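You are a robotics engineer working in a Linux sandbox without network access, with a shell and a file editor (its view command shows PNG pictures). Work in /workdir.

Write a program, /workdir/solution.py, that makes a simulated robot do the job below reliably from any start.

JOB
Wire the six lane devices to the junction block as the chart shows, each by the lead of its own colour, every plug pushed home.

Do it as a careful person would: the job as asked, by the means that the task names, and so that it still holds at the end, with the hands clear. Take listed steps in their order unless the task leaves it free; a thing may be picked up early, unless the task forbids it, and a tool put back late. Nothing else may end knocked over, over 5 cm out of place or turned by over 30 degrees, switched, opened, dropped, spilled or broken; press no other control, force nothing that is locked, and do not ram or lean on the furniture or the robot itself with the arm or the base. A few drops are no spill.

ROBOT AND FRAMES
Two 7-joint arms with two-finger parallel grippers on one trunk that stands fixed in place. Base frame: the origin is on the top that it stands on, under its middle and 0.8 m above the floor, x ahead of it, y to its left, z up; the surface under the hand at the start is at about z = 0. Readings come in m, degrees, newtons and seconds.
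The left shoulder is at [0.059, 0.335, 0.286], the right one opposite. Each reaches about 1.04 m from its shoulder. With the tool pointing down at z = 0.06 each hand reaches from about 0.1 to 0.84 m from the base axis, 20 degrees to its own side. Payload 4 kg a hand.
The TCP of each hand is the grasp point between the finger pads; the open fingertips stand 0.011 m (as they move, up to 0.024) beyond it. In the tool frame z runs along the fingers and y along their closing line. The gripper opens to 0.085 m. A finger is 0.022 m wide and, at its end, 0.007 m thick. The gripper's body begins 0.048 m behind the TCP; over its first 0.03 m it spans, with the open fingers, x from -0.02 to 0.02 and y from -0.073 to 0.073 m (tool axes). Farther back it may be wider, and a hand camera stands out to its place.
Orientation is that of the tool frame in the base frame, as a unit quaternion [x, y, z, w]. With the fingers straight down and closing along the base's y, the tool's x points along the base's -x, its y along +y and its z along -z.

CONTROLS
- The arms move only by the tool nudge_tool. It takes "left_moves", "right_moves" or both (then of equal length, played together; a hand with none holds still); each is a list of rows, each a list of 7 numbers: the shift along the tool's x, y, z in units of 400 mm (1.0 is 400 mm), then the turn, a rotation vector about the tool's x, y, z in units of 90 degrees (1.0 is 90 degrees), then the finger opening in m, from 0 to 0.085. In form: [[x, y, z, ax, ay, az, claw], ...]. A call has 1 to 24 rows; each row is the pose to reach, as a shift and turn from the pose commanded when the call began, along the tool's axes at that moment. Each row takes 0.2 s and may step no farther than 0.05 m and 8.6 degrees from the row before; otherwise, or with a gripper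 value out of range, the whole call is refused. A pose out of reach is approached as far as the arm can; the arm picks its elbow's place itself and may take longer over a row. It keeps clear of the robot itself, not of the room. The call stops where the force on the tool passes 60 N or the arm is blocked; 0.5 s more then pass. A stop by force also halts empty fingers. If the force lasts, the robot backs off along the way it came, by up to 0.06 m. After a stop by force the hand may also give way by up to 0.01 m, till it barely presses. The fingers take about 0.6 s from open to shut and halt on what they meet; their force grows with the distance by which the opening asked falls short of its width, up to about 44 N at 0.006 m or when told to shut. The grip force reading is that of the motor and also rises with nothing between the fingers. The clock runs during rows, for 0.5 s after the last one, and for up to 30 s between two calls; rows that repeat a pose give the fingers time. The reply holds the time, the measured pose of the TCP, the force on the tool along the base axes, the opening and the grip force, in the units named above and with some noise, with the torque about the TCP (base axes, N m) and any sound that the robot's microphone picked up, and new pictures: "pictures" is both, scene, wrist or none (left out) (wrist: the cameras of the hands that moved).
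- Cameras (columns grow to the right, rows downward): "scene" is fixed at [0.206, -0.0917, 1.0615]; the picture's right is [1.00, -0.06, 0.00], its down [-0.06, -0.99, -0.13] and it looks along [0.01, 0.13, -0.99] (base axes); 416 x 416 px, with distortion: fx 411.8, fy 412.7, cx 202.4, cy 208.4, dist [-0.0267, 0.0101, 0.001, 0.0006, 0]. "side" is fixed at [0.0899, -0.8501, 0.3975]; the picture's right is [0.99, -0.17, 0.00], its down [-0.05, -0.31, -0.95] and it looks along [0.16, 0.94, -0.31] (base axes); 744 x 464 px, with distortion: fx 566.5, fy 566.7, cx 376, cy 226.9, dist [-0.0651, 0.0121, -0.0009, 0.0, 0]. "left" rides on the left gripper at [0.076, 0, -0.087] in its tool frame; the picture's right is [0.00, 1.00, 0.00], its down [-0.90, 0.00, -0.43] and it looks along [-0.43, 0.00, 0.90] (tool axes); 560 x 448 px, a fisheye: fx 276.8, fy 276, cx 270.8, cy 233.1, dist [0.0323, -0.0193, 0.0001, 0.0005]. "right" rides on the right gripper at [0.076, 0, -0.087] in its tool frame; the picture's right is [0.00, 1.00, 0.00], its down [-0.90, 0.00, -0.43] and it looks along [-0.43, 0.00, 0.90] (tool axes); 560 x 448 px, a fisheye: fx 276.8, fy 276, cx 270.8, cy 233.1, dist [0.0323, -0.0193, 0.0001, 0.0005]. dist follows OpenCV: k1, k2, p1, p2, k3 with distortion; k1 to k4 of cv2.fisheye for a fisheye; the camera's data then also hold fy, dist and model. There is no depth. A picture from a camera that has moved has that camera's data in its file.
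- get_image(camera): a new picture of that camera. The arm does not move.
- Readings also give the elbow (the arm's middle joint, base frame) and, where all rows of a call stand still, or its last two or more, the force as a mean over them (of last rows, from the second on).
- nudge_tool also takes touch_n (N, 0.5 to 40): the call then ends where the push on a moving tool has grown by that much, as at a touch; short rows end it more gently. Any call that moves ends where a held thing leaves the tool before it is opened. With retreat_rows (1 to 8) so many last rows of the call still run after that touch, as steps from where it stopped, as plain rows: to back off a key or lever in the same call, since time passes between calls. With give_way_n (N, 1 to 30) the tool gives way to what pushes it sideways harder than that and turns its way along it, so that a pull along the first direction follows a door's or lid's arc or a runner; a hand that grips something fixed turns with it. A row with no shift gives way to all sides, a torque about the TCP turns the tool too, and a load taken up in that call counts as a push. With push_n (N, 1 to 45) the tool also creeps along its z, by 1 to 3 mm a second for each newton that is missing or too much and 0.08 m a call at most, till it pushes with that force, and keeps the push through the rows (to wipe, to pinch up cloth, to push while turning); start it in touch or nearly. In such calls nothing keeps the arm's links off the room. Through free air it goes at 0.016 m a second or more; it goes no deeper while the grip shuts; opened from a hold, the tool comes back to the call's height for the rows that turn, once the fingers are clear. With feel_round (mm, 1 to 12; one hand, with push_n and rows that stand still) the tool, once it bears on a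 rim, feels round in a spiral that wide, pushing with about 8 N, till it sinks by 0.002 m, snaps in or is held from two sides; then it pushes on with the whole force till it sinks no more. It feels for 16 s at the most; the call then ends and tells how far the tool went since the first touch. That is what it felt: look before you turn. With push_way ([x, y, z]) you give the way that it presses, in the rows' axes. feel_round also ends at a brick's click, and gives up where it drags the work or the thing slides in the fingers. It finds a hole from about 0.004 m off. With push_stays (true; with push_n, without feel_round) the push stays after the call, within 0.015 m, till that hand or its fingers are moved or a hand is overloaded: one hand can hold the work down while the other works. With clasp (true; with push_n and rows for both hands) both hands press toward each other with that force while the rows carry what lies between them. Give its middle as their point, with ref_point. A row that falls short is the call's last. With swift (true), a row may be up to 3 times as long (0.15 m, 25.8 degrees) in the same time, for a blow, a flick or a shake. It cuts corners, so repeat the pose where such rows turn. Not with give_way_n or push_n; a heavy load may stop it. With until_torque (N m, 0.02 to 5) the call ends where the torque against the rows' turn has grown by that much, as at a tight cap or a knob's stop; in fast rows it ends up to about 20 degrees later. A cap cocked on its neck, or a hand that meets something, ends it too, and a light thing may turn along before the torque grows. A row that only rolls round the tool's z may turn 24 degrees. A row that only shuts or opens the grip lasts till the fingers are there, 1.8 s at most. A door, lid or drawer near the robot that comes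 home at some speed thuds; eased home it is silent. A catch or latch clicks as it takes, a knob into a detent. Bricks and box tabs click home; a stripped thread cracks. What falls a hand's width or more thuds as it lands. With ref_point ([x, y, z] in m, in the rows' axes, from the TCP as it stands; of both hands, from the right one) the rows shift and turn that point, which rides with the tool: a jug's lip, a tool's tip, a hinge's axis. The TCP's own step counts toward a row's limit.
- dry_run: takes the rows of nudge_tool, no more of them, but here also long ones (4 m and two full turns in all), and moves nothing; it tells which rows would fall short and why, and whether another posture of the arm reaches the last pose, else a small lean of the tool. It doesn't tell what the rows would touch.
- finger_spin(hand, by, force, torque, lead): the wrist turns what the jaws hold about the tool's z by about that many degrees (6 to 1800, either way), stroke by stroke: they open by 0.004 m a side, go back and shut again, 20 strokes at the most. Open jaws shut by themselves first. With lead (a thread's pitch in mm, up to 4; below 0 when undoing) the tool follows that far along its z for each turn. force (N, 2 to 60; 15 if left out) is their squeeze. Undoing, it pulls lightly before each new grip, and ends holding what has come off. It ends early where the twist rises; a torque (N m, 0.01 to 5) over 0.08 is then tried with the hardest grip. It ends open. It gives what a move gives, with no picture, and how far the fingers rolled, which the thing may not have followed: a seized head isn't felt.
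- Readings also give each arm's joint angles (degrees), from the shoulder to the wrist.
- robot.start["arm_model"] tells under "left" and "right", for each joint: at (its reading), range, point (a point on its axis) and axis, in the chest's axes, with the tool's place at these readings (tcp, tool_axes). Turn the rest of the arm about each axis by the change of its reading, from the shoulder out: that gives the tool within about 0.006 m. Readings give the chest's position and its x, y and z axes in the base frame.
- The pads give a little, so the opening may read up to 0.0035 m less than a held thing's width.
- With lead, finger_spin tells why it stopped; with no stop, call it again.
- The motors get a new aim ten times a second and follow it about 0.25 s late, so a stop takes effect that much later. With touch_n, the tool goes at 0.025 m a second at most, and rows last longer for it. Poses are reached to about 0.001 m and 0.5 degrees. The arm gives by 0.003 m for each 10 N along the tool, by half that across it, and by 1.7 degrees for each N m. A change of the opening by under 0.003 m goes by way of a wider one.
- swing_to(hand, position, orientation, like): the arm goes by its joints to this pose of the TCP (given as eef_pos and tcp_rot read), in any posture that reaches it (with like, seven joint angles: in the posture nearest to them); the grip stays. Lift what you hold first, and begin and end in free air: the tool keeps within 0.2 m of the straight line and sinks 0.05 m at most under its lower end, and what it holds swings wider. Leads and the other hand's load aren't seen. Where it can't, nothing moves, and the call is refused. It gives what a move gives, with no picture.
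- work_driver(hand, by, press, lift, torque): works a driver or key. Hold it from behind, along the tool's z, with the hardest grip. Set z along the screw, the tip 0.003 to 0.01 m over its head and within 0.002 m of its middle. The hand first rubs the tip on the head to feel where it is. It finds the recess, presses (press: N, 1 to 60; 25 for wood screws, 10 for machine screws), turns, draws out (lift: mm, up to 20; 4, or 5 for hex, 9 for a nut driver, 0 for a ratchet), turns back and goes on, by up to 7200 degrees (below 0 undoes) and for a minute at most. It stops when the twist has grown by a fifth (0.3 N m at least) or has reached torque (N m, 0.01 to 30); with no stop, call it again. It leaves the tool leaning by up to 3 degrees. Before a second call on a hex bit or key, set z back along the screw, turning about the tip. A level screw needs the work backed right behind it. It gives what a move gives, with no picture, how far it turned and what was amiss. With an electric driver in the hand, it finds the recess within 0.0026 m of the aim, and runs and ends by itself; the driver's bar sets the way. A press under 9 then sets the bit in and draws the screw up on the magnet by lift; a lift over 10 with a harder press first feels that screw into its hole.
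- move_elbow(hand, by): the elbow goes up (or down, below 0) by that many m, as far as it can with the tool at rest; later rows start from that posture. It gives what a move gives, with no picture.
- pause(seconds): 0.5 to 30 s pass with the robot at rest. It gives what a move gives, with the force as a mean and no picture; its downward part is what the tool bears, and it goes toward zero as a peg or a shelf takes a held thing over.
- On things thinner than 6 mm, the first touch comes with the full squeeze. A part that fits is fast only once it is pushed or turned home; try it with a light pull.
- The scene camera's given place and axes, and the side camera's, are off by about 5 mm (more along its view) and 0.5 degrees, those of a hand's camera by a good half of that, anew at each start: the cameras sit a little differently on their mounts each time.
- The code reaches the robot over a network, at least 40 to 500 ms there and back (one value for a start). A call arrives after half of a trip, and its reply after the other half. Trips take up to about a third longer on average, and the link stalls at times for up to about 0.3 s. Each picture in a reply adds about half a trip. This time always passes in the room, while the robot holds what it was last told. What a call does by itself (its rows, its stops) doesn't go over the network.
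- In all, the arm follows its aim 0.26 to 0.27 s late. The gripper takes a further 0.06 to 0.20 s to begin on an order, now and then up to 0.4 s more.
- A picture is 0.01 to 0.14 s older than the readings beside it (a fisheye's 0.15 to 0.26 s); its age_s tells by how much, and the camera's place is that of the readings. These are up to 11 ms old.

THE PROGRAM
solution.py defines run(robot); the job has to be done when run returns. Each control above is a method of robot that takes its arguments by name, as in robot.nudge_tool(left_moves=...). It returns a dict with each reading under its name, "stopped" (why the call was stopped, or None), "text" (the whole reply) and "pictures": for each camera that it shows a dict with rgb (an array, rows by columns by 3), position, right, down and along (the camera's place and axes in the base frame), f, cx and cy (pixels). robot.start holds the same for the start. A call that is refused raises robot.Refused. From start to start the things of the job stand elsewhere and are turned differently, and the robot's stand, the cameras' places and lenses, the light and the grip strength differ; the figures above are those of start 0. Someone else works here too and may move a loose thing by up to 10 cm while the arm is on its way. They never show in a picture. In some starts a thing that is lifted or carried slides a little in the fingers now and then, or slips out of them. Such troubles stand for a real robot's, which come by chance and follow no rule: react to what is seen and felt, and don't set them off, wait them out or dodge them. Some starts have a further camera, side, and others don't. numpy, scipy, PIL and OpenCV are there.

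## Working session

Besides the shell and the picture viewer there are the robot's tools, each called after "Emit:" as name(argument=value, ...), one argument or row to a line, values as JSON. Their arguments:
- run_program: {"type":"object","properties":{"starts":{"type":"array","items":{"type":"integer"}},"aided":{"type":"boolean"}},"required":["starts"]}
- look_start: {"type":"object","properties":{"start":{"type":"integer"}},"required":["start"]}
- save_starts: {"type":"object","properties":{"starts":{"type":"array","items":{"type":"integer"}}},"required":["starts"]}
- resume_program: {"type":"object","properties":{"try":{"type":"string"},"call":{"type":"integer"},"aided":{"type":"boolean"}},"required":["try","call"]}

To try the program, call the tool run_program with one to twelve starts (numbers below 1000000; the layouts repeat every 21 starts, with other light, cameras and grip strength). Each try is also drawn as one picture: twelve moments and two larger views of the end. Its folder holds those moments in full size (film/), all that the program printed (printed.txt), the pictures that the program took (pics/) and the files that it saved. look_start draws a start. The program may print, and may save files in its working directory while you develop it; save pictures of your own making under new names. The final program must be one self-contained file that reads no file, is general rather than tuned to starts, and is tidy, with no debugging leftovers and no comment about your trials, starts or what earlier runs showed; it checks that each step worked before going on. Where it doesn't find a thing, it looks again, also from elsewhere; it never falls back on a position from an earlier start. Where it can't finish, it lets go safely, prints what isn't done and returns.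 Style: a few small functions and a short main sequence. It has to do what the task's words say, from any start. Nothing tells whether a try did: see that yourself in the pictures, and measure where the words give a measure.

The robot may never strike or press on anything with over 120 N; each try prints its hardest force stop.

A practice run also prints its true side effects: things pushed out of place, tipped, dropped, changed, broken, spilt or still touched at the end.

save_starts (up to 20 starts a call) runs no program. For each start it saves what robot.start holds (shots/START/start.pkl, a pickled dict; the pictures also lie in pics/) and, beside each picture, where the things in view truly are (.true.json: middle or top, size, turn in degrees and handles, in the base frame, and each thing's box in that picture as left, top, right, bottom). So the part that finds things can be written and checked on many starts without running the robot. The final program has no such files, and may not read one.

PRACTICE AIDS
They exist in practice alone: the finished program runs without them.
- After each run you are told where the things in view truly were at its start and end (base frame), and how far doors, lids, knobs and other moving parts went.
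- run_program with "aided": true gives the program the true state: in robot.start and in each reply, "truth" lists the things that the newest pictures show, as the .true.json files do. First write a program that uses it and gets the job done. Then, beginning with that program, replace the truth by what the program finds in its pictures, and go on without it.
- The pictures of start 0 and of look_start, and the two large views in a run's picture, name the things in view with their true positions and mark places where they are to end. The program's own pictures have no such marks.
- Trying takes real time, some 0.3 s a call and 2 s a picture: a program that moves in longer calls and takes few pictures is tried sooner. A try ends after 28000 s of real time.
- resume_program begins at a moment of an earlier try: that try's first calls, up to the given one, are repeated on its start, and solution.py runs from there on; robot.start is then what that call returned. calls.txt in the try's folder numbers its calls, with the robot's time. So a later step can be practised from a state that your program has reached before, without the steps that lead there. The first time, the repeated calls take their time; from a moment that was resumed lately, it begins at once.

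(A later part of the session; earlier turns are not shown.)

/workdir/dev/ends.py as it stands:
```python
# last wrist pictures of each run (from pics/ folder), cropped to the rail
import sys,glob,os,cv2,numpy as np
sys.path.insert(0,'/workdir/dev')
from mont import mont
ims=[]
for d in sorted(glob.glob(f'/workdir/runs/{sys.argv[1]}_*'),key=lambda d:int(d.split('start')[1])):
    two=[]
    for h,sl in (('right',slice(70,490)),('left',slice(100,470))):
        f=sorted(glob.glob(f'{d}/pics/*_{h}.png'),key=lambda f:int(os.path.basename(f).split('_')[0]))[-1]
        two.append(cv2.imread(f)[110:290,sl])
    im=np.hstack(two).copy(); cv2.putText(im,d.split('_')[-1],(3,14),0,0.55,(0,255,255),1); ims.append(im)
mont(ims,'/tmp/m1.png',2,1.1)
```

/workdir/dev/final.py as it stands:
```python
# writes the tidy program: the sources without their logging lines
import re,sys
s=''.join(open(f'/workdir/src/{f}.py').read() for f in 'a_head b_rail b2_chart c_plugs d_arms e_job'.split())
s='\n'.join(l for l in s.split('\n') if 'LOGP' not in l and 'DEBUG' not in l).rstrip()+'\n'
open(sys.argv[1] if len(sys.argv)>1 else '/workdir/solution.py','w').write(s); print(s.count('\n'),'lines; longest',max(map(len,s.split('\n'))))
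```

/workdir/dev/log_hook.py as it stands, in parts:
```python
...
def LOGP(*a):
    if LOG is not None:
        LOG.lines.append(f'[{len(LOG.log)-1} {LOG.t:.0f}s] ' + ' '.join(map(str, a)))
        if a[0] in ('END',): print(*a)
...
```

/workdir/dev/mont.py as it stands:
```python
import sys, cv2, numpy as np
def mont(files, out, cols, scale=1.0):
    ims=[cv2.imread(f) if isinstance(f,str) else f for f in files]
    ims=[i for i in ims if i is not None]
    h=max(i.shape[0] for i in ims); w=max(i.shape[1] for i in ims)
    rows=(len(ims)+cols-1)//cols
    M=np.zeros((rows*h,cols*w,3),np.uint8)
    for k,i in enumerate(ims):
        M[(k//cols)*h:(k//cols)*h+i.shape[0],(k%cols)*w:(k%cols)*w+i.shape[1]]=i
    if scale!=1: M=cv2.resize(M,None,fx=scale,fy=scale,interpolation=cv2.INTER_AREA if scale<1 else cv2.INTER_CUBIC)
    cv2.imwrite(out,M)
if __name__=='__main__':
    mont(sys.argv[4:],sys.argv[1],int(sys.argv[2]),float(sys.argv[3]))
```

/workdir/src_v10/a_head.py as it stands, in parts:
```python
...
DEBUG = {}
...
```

```bash
cd /workdir; python3 dev/final.py; cmp solution.py dev/final_v10.py && echo same; grep -c "LOGP\|DEBUG\|forced" solution.py; python3 -c "import solution"; ls runs | sed 's/.*start//' | sort -n | uniq | awk '$1>=600 && $1<=700'
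```

```text
990 lines; longest 130
same
0
```

Emit:
run_program(
  starts=[642,643,644,645,646,647,648,649,650,651,652,653],
)

```text
start 642: the program ran to its end; ended at 741 s after 376 calls; force stops 0; side effects: none; picture: runs/029_start642/film.png
truly, at the start (base frame, m): yellow lead middle [0.206, 0.104, 0.008]; yellow plug middle [0.33, 0.089, 0.008], turned -115.0 degrees; yellow plug middle [0.296, 0.017, 0.008], turned -115.0 degrees; blue lead middle [0.119, 0.145, 0.003]; blue plug middle [0.247, 0.134, 0.008], turned -113.0 degrees; blue plug middle [0.216, 0.06, 0.008], turned -113.0 degrees; red lead middle [0.213, -0.09, 0.003]; red plug middle [0.332, -0.041, 0.008], turned -86.0 degrees; red plug middle [0.337, -0.121, 0.008], turned -86.0 degrees; white lead middle [0.185, -0.242, 0.003]; white plug middle [0.308, -0.207, 0.008], turned -91.0 degrees; white plug middle [0.306, -0.287, 0.008], turned -91.0 degrees; green lead middle [0.2, -0.203, 0.004]; green plug middle [0.319, -0.162, 0.008], turned -89.0 degrees; green plug middle [0.325, -0.242, 0.008], turned -90.0 degrees; black lead middle [0.21, -0.365, 0.003]
truly, at the end (base frame, m): yellow lead middle [0.281, 0.031, 0.018]; yellow plug middle [0.383, 0.17, 0.03], turned -90.0 degrees; yellow plug middle [0.383, -0.089, 0.03], turned -90.0 degrees; blue lead middle [0.282, -0.014, 0.016]; blue plug middle [0.383, 0.1, 0.03], turned -90.0 degrees; blue plug middle [0.383, -0.156, 0.03], turned -92.0 degrees; red lead middle [0.262, -0.012, 0.014]; red plug middle [0.383, 0.03, 0.03], turned -90.0 degrees; red plug middle [0.383, -0.055, 0.03], turned -90.0 degrees; white lead middle [0.268, -0.218, 0.013]; white plug middle [0.383, -0.123, 0.03],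 turned -90.0 degrees; white plug middle [0.383, -0.31, 0.03], turned -90.0 degrees; green lead middle [0.265, -0.302, 0.014]; green plug middle [0.383, -0.225, 0.03], turned -90.0 degrees; green plug middle [0.383, -0.38, 0.03], turned -90.0 degrees; black lead middle [0.279, -0.319, 0.017]
All six leads are wired as the chart shows.

start 643: the program ran to its end; ended at 792 s after 400 calls; force stops 0; side effects: none; picture: runs/029_start643/film.png
truly, at the start (base frame, m): yellow lead middle [0.253, 0.075, 0.003]; yellow plug middle [0.37, 0.128, 0.008], turned -84.0 degrees; yellow plug middle [0.379, 0.049, 0.008], turned -84.0 degrees; blue lead middle [0.205, 0.288, 0.003]; blue plug middle [0.328, 0.253, 0.008], turned -124.0 degrees; blue plug middle [0.284, 0.186, 0.008], turned -124.0 degrees; red lead middle [0.207, -0.044, 0.003]; red plug middle [0.323, 0.012, 0.008], turned -83.0 degrees; red plug middle [0.334, -0.068, 0.008], turned -83.0 degrees; white lead middle [0.152, -0.179, 0.004]; white plug middle [0.281, -0.161, 0.008], turned -99.0 degrees; white plug middle [0.264, -0.24, 0.008], turned -100.0 degrees; green lead middle [0.269, -0.161, 0.003]; green plug middle [0.39, -0.119, 0.008], turned -89.0 degrees; green plug middle [0.392, -0.199, 0.008], turned -89.0 degrees; black lead middle [0.22, -0.412, 0.003]
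truly, at the end (base frame, m): yellow lead middle [0.333, 0.082, 0.015]; yellow plug middle [0.433, 0.22, 0.03], turned -90.0 degrees; yellow plug middle [0.433, -0.039, 0.03], turned -90.0 degrees; blue lead middle [0.328, 0.029, 0.015]; blue plug middle [0.433, 0.15, 0.03], turned -90.0 degrees; blue plug middle [0.432, -0.106, 0.03], turned -92.0 degrees; red lead middle [0.312, 0.036, 0.015]; red plug middle [0.433, 0.08, 0.03], turned -90.0 degrees; red plug middle [0.433, -0.005, 0.03], turned -91.0 degrees; white lead middle [0.321, -0.183, 0.012]; white plug middle [0.433, -0.073, 0.03], turned -90.0 degrees; white plug middle [0.433, -0.26, 0.03], turned -90.0 degrees; green lead middle [0.321, -0.226, 0.015]; green plug middle [0.433, -0.175, 0.03], turned -90.0 degrees; green plug middle [0.433, -0.33, 0.03], turned -90.0 degrees; black lead middle [0.329, -0.27, 0.017]
All six leads are wired as the chart shows.

start 644: the program ran to its end; ended at 744 s after 402 calls; force stops 0; side effects: none; picture: runs/029_start644/film.png
truly, at the start (base frame, m): yellow lead middle [0.295, 0.143, 0.009]; yellow plug middle [0.396, 0.184, 0.008], turned -73.0 degrees; yellow plug middle [0.42, 0.107, 0.008], turned -73.0 degrees; blue lead middle [0.206, 0.226, 0.004]; blue plug middle [0.334, 0.234, 0.008], turned -104.0 degrees; blue plug middle [0.315, 0.157, 0.008], turned -105.0 degrees; red lead middle [0.268, 0.027, 0.003]; red plug middle [0.391, 0.063, 0.008], turned -92.0 degrees; red plug middle [0.389, -0.017, 0.008], turned -92.0 degrees; white lead middle [0.315, -0.266, 0.003]; white plug middle [0.415, -0.186, 0.008], turned -68.0 degrees; white plug middle [0.444, -0.26, 0.008], turned -68.0 degrees; green lead middle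 [0.304, -0.092, 0.003]; green plug middle [0.427, -0.058, 0.008], turned -93.0 degrees; green plug middle [0.424, -0.138, 0.008], turned -93.0 degrees; black lead middle [0.244, -0.429, 0.003]
truly, at the end (base frame, m): yellow lead middle [0.382, 0.149, 0.017]; yellow plug middle [0.483, 0.27, 0.03], turned -90.0 degrees; yellow plug middle [0.483, 0.011, 0.029], turned -90.0 degrees; blue lead middle [0.377, 0.073, 0.018]; blue plug middle [0.483, 0.2, 0.03], turned -90.0 degrees; blue plug middle [0.482, -0.056, 0.03], turned -93.0 degrees; red lead middle [0.362, 0.089, 0.012]; red plug middle [0.483, 0.13, 0.029], turned -90.0 degrees; red plug middle [0.482, 0.046, 0.03], turned -92.0 degrees; white lead middle [0.371, -0.135, 0.014]; white plug middle [0.483, -0.023, 0.03], turned -91.0 degrees; white plug middle [0.482, -0.21, 0.03], turned -90.0 degrees; green lead middle [0.37, -0.18, 0.013]; green plug middle [0.482, -0.126, 0.03], turned -88.0 degrees; green plug middle [0.482, -0.28, 0.03], turned -90.0 degrees; black lead middle [0.378, -0.221, 0.017]
All six leads are wired as the chart shows.

start 645: the program ran to its end; ended at 821 s after 399 calls; force stops 0; side effects: none; picture: runs/029_start645/film.png
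truly, at the start (base frame, m): yellow lead middle [0.214, 0.165, 0.004]; yellow plug middle [0.342, 0.158, 0.008], turned -112.0 degrees; yellow plug middle [0.313, 0.083, 0.008], turned -110.0 degrees; blue lead middle [0.253, 0.398, 0.003]; blue plug middle [0.373, 0.352, 0.008], turned -129.0 degrees; blue plug middle [0.323, 0.29, 0.008], turned -129.0 degrees; red lead middle [0.294, 0.084, 0.003]; red plug middle [0.42, 0.105, 0.008], turned -98.0 degrees; red plug middle [0.409, 0.026, 0.008], turned -98.0 degrees; white lead middle [0.315, -0.191, 0.003]; white plug middle [0.433, -0.14, 0.008], turned -85.0 degrees; white plug middle [0.441, -0.22, 0.008], turned -85.0 degrees; green lead middle [0.267, -0.062, 0.003]; green plug middle [0.39, -0.024, 0.008], turned -91.0 degrees; green plug middle [0.388, -0.104, 0.008], turned -91.0 degrees; black lead middle [0.229, -0.338, 0.003]
truly, at the end (base frame, m): yellow lead middle [0.381, 0.18, 0.015]; yellow plug middle [0.483, 0.32, 0.03], turned -90.0 degrees; yellow plug middle [0.483, 0.061, 0.03], turned -90.0 degrees; blue lead middle [0.381, 0.135, 0.018]; blue plug middle [0.483, 0.25, 0.03], turned -90.0 degrees; blue plug middle [0.483, -0.007, 0.03], turned -91.0 degrees; red lead middle [0.363, 0.133, 0.012]; red plug middle [0.483, 0.18, 0.03], turned -90.0 degrees; red plug middle [0.483, 0.095, 0.03], turned -90.0 degrees; white lead middle [0.372, -0.087, 0.014]; white plug middle [0.483, 0.027, 0.03], turned -90.0 degrees; white plug middle [0.483, -0.16, 0.03], turned -90.0 degrees; green lead middle [0.369, -0.133, 0.014]; green plug middle [0.483, -0.075, 0.03], turned -90.0 degrees; green plug middle [0.483, -0.23, 0.03], turned -91.0 degrees; black lead middle [0.378, -0.171, 0.018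]
All six leads are wired as the chart shows.

start 646: the program ran to its end; ended at 868 s after 379 calls; force stops 0; side effects: none; picture: runs/029_start646/film.png
truly, at the start (base frame, m): yellow lead middle [0.229, 0.061, 0.004]; yellow plug middle [0.346, 0.119, 0.008], turned -85.0 degrees; yellow plug middle [0.353, 0.038, 0.008], turned -81.0 degrees; blue lead middle [0.228, 0.316, 0.003]; blue plug middle [0.356, 0.323, 0.008], turned -105.0 degrees; blue plug middle [0.335, 0.246, 0.008], turned -105.0 degrees; red lead middle [0.313, 0.006, 0.004]; red plug middle [0.423, 0.057, 0.008], turned -88.0 degrees; red plug middle [0.445, -0.021, 0.008], turned -89.0 degrees; white lead middle [0.32, -0.259, 0.003]; white plug middle [0.428, -0.195, 0.008], turned -79.0 degrees; white plug middle [0.451, -0.272, 0.008], turned -78.0 degrees; green lead middle [0.325, -0.016, 0.003]; green plug middle [0.453, 0.015, 0.008], turned -94.0 degrees; green plug middle [0.44, -0.064, 0.008], turned -94.0 degrees; black lead middle [0.314, -0.317, 0.005]
truly, at the end (base frame, m): yellow lead middle [0.386, 0.128, 0.013]; yellow plug middle [0.483, 0.27, 0.029], turned -90.0 degrees; yellow plug middle [0.483, 0.011, 0.029], turned -91.0 degrees; blue lead middle [0.379, 0.078, 0.015]; blue plug middle [0.483, 0.2, 0.029], turned -90.0 degrees; blue plug middle [0.482, -0.057, 0.029], turned -90.0 degrees; red lead middle [0.407, 0.018, 0.015]; red plug middle [0.483, 0.13, 0.03], turned -90.0 degrees; red plug middle [0.483, 0.044, 0.03], turned -89.0 degrees; white lead middle [0.368, -0.116, 0.011]; white plug middle [0.483, -0.023, 0.03], turned -90.0 degrees; white plug middle [0.482, -0.21, 0.029], turned -90.0 degrees; green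 lead middle [0.414, -0.155, 0.018]; green plug middle [0.482, -0.125, 0.029], turned -90.0 degrees; green plug middle [0.482, -0.279, 0.03], turned -92.0 degrees; black lead middle [0.379, -0.221, 0.014]
All six leads are wired as the chart shows.

start 647: the program ran to its end; ended at 781 s after 408 calls; force stops 0; side effects: none; picture: runs/029_start647/film.png
truly, at the start (base frame, m): yellow lead middle [0.239, 0.089, 0.003]; yellow plug middle [0.355, 0.144, 0.008], turned -83.0 degrees; yellow plug middle [0.365, 0.064, 0.008], turned -83.0 degrees; blue lead middle [0.22, 0.21, 0.003]; blue plug middle [0.32, 0.291, 0.008], turned -69.0 degrees; blue plug middle [0.349, 0.216, 0.008], turned -69.0 degrees; red lead middle [0.276, -0.035, 0.003]; red plug middle [0.397, 0.01, 0.008], turned -87.0 degrees; red plug middle [0.399, -0.07, 0.008], turned -87.0 degrees; white lead middle [0.268, -0.257, 0.003]; white plug middle [0.393, -0.231, 0.008], turned -96.0 degrees; white plug middle [0.385, -0.311, 0.008], turned -96.0 degrees; green lead middle [0.21, -0.098, 0.004]; green plug middle [0.332, -0.053, 0.008], turned -88.0 degrees; green plug middle [0.333, -0.133, 0.008], turned -89.0 degrees; black lead middle [0.208, -0.301, 0.004]
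truly, at the end (base frame, m): yellow lead middle [0.329, 0.088, 0.015]; yellow plug middle [0.433, 0.22, 0.03], turned -90.0 degrees; yellow plug middle [0.433, -0.039, 0.03], turned -91.0 degrees; blue lead middle [0.328, 0.022, 0.017]; blue plug middle [0.433, 0.15, 0.03], turned -90.0 degrees; blue plug middle [0.433, -0.107, 0.03], turned -91.0 degrees; red lead middle [0.312, 0.039, 0.013]; red plug middle [0.433, 0.08, 0.03], turned -90.0 degrees; red plug middle [0.433, -0.005, 0.03], turned -91.0 degrees; white lead middle [0.321, -0.182, 0.012]; white plug middle [0.433, -0.073, 0.03], turned -90.0 degrees; white plug middle [0.433, -0.26, 0.03], turned -90.0 degrees; green lead middle [0.321, -0.227, 0.02]; green plug middle [0.433, -0.175, 0.03], turned -90.0 degrees; green plug middle [0.433, -0.33, 0.03], turned -91.0 degrees; black lead middle [0.329, -0.271, 0.014]
All six leads are wired as the chart shows.

start 648: the program ran to its end; ended at 764 s after 388 calls; force stops 0; side effects: none; picture: runs/029_start648/film.png
truly, at the start (base frame, m): yellow lead middle [0.22, 0.066, 0.005]; yellow plug middle [0.331, 0.13, 0.008], turned -77.0 degrees; yellow plug middle [0.349, 0.052, 0.008], turned -79.0 degrees; blue lead middle [0.234, 0.302, 0.003]; blue plug middle [0.362, 0.295, 0.008], turned -111.0 degrees; blue plug middle [0.333, 0.221, 0.008], turned -111.0 degrees; red lead middle [0.244, 0.004, 0.003]; red plug middle [0.372, 0.003, 0.008], turned -109.0 degrees; red plug middle [0.347, -0.073, 0.008], turned -108.0 degrees; white lead middle [0.24, -0.265, 0.003]; white plug middle [0.366, -0.241, 0.008], turned -97.0 degrees; white plug middle [0.356, -0.321, 0.008], turned -97.0 degrees; green lead middle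 [0.258, -0.175, 0.003]; green plug middle [0.375, -0.123, 0.008], turned -84.0 degrees; green plug middle [0.384, -0.202, 0.008], turned -84.0 degrees; black lead middle [0.235, -0.4, 0.003]
truly, at the end (base frame, m): yellow lead middle [0.329, 0.089, 0.015]; yellow plug middle [0.433, 0.22, 0.03], turned -90.0 degrees; yellow plug middle [0.433, -0.039, 0.03], turned -92.0 degrees; blue lead middle [0.328, 0.022, 0.017]; blue plug middle [0.433, 0.15, 0.03], turned -90.0 degrees; blue plug middle [0.432, -0.107, 0.029], turned -90.0 degrees; red lead middle [0.312, 0.037, 0.012]; red plug middle [0.433, 0.08, 0.03], turned -90.0 degrees; red plug middle [0.433, -0.004, 0.03], turned -92.0 degrees; white lead middle [0.322, -0.187, 0.014]; white plug middle [0.433, -0.073, 0.03], turned -90.0 degrees; white plug middle [0.433, -0.26, 0.03], turned -90.0 degrees; green lead middle [0.319, -0.232, 0.013]; green plug middle [0.433, -0.175, 0.03], turned -90.0 degrees; green plug middle [0.432, -0.33, 0.03], turned -90.0 degrees; black lead middle [0.328, -0.27, 0.017]
All six leads are wired as the chart shows.

start 649: the program ran to its end; ended at 780 s after 379 calls; force stops 0; side effects: none; picture: runs/029_start649/film.png
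truly, at the start (base frame, m): yellow lead middle [0.152, 0.072, 0.004]; yellow plug middle [0.271, 0.138, 0.008], turned -74.0 degrees; yellow plug middle [0.27, 0.063, 0.008], turned -71.0 degrees; blue lead middle [0.195, 0.193, 0.003]; blue plug middle [0.297, 0.27, 0.008], turned -70.0 degrees; blue plug middle [0.324, 0.195, 0.008], turned -69.0 degrees; red lead middle [0.223, 0.044, 0.003]; red plug middle [0.328, 0.11, 0.008], turned -79.0 degrees; red plug middle [0.356, 0.033, 0.008], turned -79.0 degrees; white lead middle [0.11, -0.075, 0.003]; white plug middle [0.238, -0.063, 0.008], turned -103.0 degrees; white plug middle [0.22, -0.142, 0.008], turned -103.0 degrees; green lead middle [0.229, -0.082, 0.003]; green plug middle [0.337, -0.013, 0.008], turned -75.0 degrees; green plug middle [0.358, -0.091, 0.008], turned -75.0 degrees; black lead middle [0.187, -0.237, 0.003]
truly, at the end (base frame, m): yellow lead middle [0.282, 0.183, 0.015]; yellow plug middle [0.383, 0.32, 0.03], turned -89.0 degrees; yellow plug middle [0.383, 0.061, 0.03], turned -90.0 degrees; blue lead middle [0.283, 0.137, 0.016]; blue plug middle [0.383, 0.25, 0.03], turned -90.0 degrees; blue plug middle [0.383, -0.007, 0.03], turned -90.0 degrees; red lead middle [0.274, 0.165, 0.013]; red plug middle [0.383, 0.18, 0.03], turned -90.0 degrees; red plug middle [0.383, 0.095, 0.03], turned -91.0 degrees; white lead middle [0.27, -0.081, 0.013]; white plug middle [0.383, 0.027, 0.03], turned -91.0 degrees; white plug middle [0.383, -0.16, 0.03], turned -90.0 degrees; green lead middle [0.269, -0.13, 0.017]; green plug middle [0.383, -0.075, 0.03], turned -90.0 degrees; green plug middle [0.383, -0.23, 0.03], turned -90.0 degrees; black lead middle [0.279, -0.171, 0.016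]
All six leads are wired as the chart shows.

start 650: the program ran to its end; ended at 860 s after 397 calls; force stops 0; side effects: none; picture: runs/029_start650/film.png
truly, at the start (base frame, m): yellow lead middle [0.279, 0.129, 0.003]; yellow plug middle [0.407, 0.146, 0.008], turned -100.0 degrees; yellow plug middle [0.392, 0.067, 0.008], turned -100.0 degrees; blue lead middle [0.281, 0.289, 0.003]; blue plug middle [0.407, 0.318, 0.008], turned -95.0 degrees; blue plug middle [0.4, 0.238, 0.008], turned -95.0 degrees; red lead middle [0.233, -0.052, 0.003]; red plug middle [0.34, 0.02, 0.008], turned -74.0 degrees; red plug middle [0.362, -0.057, 0.008], turned -74.0 degrees; white lead middle [0.173, -0.228, 0.003]; white plug middle [0.289, -0.175, 0.008], turned -82.0 degrees; white plug middle [0.299, -0.255, 0.008], turned -84.0 degrees; green lead middle [0.258, -0.148, 0.004]; green plug middle [0.377, -0.096, 0.008], turned -89.0 degrees; green plug middle [0.379, -0.176, 0.008], turned -89.0 degrees; black lead middle [0.202, -0.337, 0.003]
truly, at the end (base frame, m): yellow lead middle [0.334, 0.075, 0.017]; yellow plug middle [0.433, 0.22, 0.03], turned -90.0 degrees; yellow plug middle [0.433, -0.039, 0.03], turned -91.0 degrees; blue lead middle [0.329, 0.029, 0.016]; blue plug middle [0.433, 0.15, 0.03], turned -90.0 degrees; blue plug middle [0.433, -0.107, 0.03], turned -91.0 degrees; red lead middle [0.313, 0.038, 0.012]; red plug middle [0.433, 0.08, 0.03], turned -90.0 degrees; red plug middle [0.433, -0.005, 0.03], turned -91.0 degrees; white lead middle [0.318, -0.167, 0.012]; white plug middle [0.432, -0.072, 0.03], turned -92.0 degrees; white plug middle [0.433, -0.26, 0.03], turned -90.0 degrees; green lead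 middle [0.316, -0.259, 0.012]; green plug middle [0.433, -0.175, 0.03], turned -90.0 degrees; green plug middle [0.432, -0.33, 0.03], turned -90.0 degrees; black lead middle [0.329, -0.27, 0.015]
All six leads are wired as the chart shows.

start 651: the program ran to its end; ended at 832 s after 416 calls; force stops 0; side effects: none; picture: runs/029_start651/film.png
truly, at the start (base frame, m): yellow lead middle [0.143, 0.175, 0.003]; yellow plug middle [0.271, 0.19, 0.008], turned -101.0 degrees; yellow plug middle [0.255, 0.112, 0.008], turned -101.0 degrees; blue lead middle [0.227, 0.327, 0.003]; blue plug middle [0.355, 0.316, 0.008], turned -113.0 degrees; blue plug middle [0.323, 0.242, 0.008], turned -113.0 degrees; red lead middle [0.223, 0.1, 0.004]; red plug middle [0.35, 0.078, 0.008], turned -118.0 degrees; red plug middle [0.312, 0.008, 0.008], turned -118.0 degrees; white lead middle [0.143, -0.22, 0.004]; white plug middle [0.276, -0.192, 0.008], turned -97.0 degrees; white plug middle [0.251, -0.285, 0.008], turned -96.0 degrees; green lead middle [0.166, -0.119, 0.003]; green plug middle [0.275, -0.052, 0.008], turned -76.0 degrees; green plug middle [0.295, -0.13, 0.008], turned -75.0 degrees; black lead middle [0.224, -0.294, 0.003]
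truly, at the end (base frame, m): yellow lead middle [0.279, 0.139, 0.015]; yellow plug middle [0.383, 0.27, 0.03], turned -90.0 degrees; yellow plug middle [0.383, 0.011, 0.03], turned -90.0 degrees; blue lead middle [0.278, 0.071, 0.017]; blue plug middle [0.383, 0.2, 0.03], turned -90.0 degrees; blue plug middle [0.383, -0.056, 0.03], turned -92.0 degrees; red lead middle [0.262, 0.089, 0.013]; red plug middle [0.383, 0.13, 0.03], turned -90.0 degrees; red plug middle [0.383, 0.045, 0.03], turned -90.0 degrees; white lead middle [0.298, -0.149, 0.02]; white plug middle [0.383, -0.023, 0.03], turned -90.0 degrees; white plug middle [0.383, -0.21, 0.03], turned -90.0 degrees; green lead middle [0.269, -0.19, 0.012]; green plug middle [0.383, -0.125, 0.03], turned -90.0 degrees; green plug middle [0.383, -0.28, 0.03], turned -90.0 degrees; black lead middle [0.289, -0.202, 0.014]
All six leads are wired as the chart shows.

start 652: the program ran to its end; ended at 770 s after 376 calls; force stops 0; side effects: none; picture: runs/029_start652/film.png
truly, at the start (base frame, m): yellow lead middle [0.23, 0.188, 0.003]; yellow plug middle [0.348, 0.238, 0.008], turned -85.0 degrees; yellow plug middle [0.355, 0.159, 0.008], turned -85.0 degrees; blue lead middle [0.28, 0.338, 0.003]; blue plug middle [0.405, 0.366, 0.008], turned -96.0 degrees; blue plug middle [0.397, 0.286, 0.008], turned -96.0 degrees; red lead middle [0.209, 0.077, 0.003]; red plug middle [0.335, 0.102, 0.008], turned -97.0 degrees; red plug middle [0.325, 0.023, 0.008], turned -97.0 degrees; white lead middle [0.2, -0.216, 0.003]; white plug middle [0.307, -0.145, 0.008], turned -74.0 degrees; white plug middle [0.328, -0.222, 0.008], turned -74.0 degrees; green lead middle [0.286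, -0.082, 0.003]; green plug middle [0.408, -0.04, 0.008], turned -89.0 degrees; green plug middle [0.409, -0.12, 0.008], turned -89.0 degrees; black lead middle [0.243, -0.407, 0.003]
truly, at the end (base frame, m): yellow lead middle [0.328, 0.19, 0.014]; yellow plug middle [0.432, 0.32, 0.029], turned -90.0 degrees; yellow plug middle [0.432, 0.062, 0.03], turned -93.0 degrees; blue lead middle [0.328, 0.117, 0.016]; blue plug middle [0.432, 0.25, 0.029], turned -90.0 degrees; blue plug middle [0.433, -0.007, 0.03], turned -90.0 degrees; red lead middle [0.312, 0.142, 0.012]; red plug middle [0.433, 0.18, 0.029], turned -90.0 degrees; red plug middle [0.433, 0.095, 0.03], turned -90.0 degrees; white lead middle [0.321, -0.085, 0.013]; white plug middle [0.432, 0.027, 0.029], turned -90.0 degrees; white plug middle [0.433, -0.16, 0.029], turned -90.0 degrees; green lead middle [0.321, -0.128, 0.013]; green plug middle [0.433, -0.075, 0.029], turned -90.0 degrees; green plug middle [0.432, -0.23, 0.029], turned -90.0 degrees; black lead middle [0.329, -0.171, 0.016]
All six leads are wired as the chart shows.

start 653: the program ran to its end; ended at 985 s after 435 calls; force stops 0; side effects: none; picture: runs/029_start653/film.png
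truly, at the start (base frame, m): yellow lead middle [0.146, 0.186, 0.005]; yellow plug middle [0.276, 0.183, 0.008], turned -108.0 degrees; yellow plug middle [0.247, 0.109, 0.008], turned -110.0 degrees; blue lead middle [0.156, 0.238, 0.003]; blue plug middle [0.263, 0.307, 0.008], turned -77.0 degrees; blue plug middle [0.286, 0.23, 0.008], turned -74.0 degrees; red lead middle [0.15, -0.019, 0.003]; red plug middle [0.278, -0.021, 0.008], turned -109.0 degrees; red plug middle [0.252, -0.096, 0.008], turned -109.0 degrees; white lead middle [0.109, -0.187, 0.003]; white plug middle [0.236, -0.168, 0.008], turned -99.0 degrees; white plug middle [0.223, -0.246, 0.008], turned -99.0 degrees; green lead middle [0.224, -0.134, 0.006]; green plug middle [0.335, -0.081, 0.008], turned -79.0 degrees; green plug middle [0.35, -0.16, 0.008], turned -79.0 degrees; black lead middle [0.217, -0.349, 0.003]
truly, at the end (base frame, m): yellow lead middle [0.279, 0.14, 0.013]; yellow plug middle [0.383, 0.27, 0.03], turned -90.0 degrees; yellow plug middle [0.383, 0.011, 0.03], turned -90.0 degrees; blue lead middle [0.278, 0.072, 0.019]; blue plug middle [0.383, 0.2, 0.03], turned -90.0 degrees; blue plug middle [0.383, -0.056, 0.03], turned -92.0 degrees; red lead middle [0.262, 0.088, 0.013]; red plug middle [0.383, 0.13, 0.03], turned -90.0 degrees; red plug middle [0.383, 0.045, 0.03], turned -91.0 degrees; white lead middle [0.268, -0.121, 0.011]; white plug middle [0.382, -0.024, 0.03], turned -88.0 degrees; white plug middle [0.383, -0.21, 0.03], turned -90.0 degrees; green lead middle [0.331, -0.133, 0.023]; green plug middle [0.383, -0.125, 0.03], turned -90.0 degrees; green plug middle [0.383, -0.28, 0.03], turned -91.0 degrees; black lead middle [0.279, -0.22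, 0.015]
All six leads are wired as the chart shows.
```

```bash
cd /workdir; python3 dev/ends.py 029
```

```text
(no output)
```

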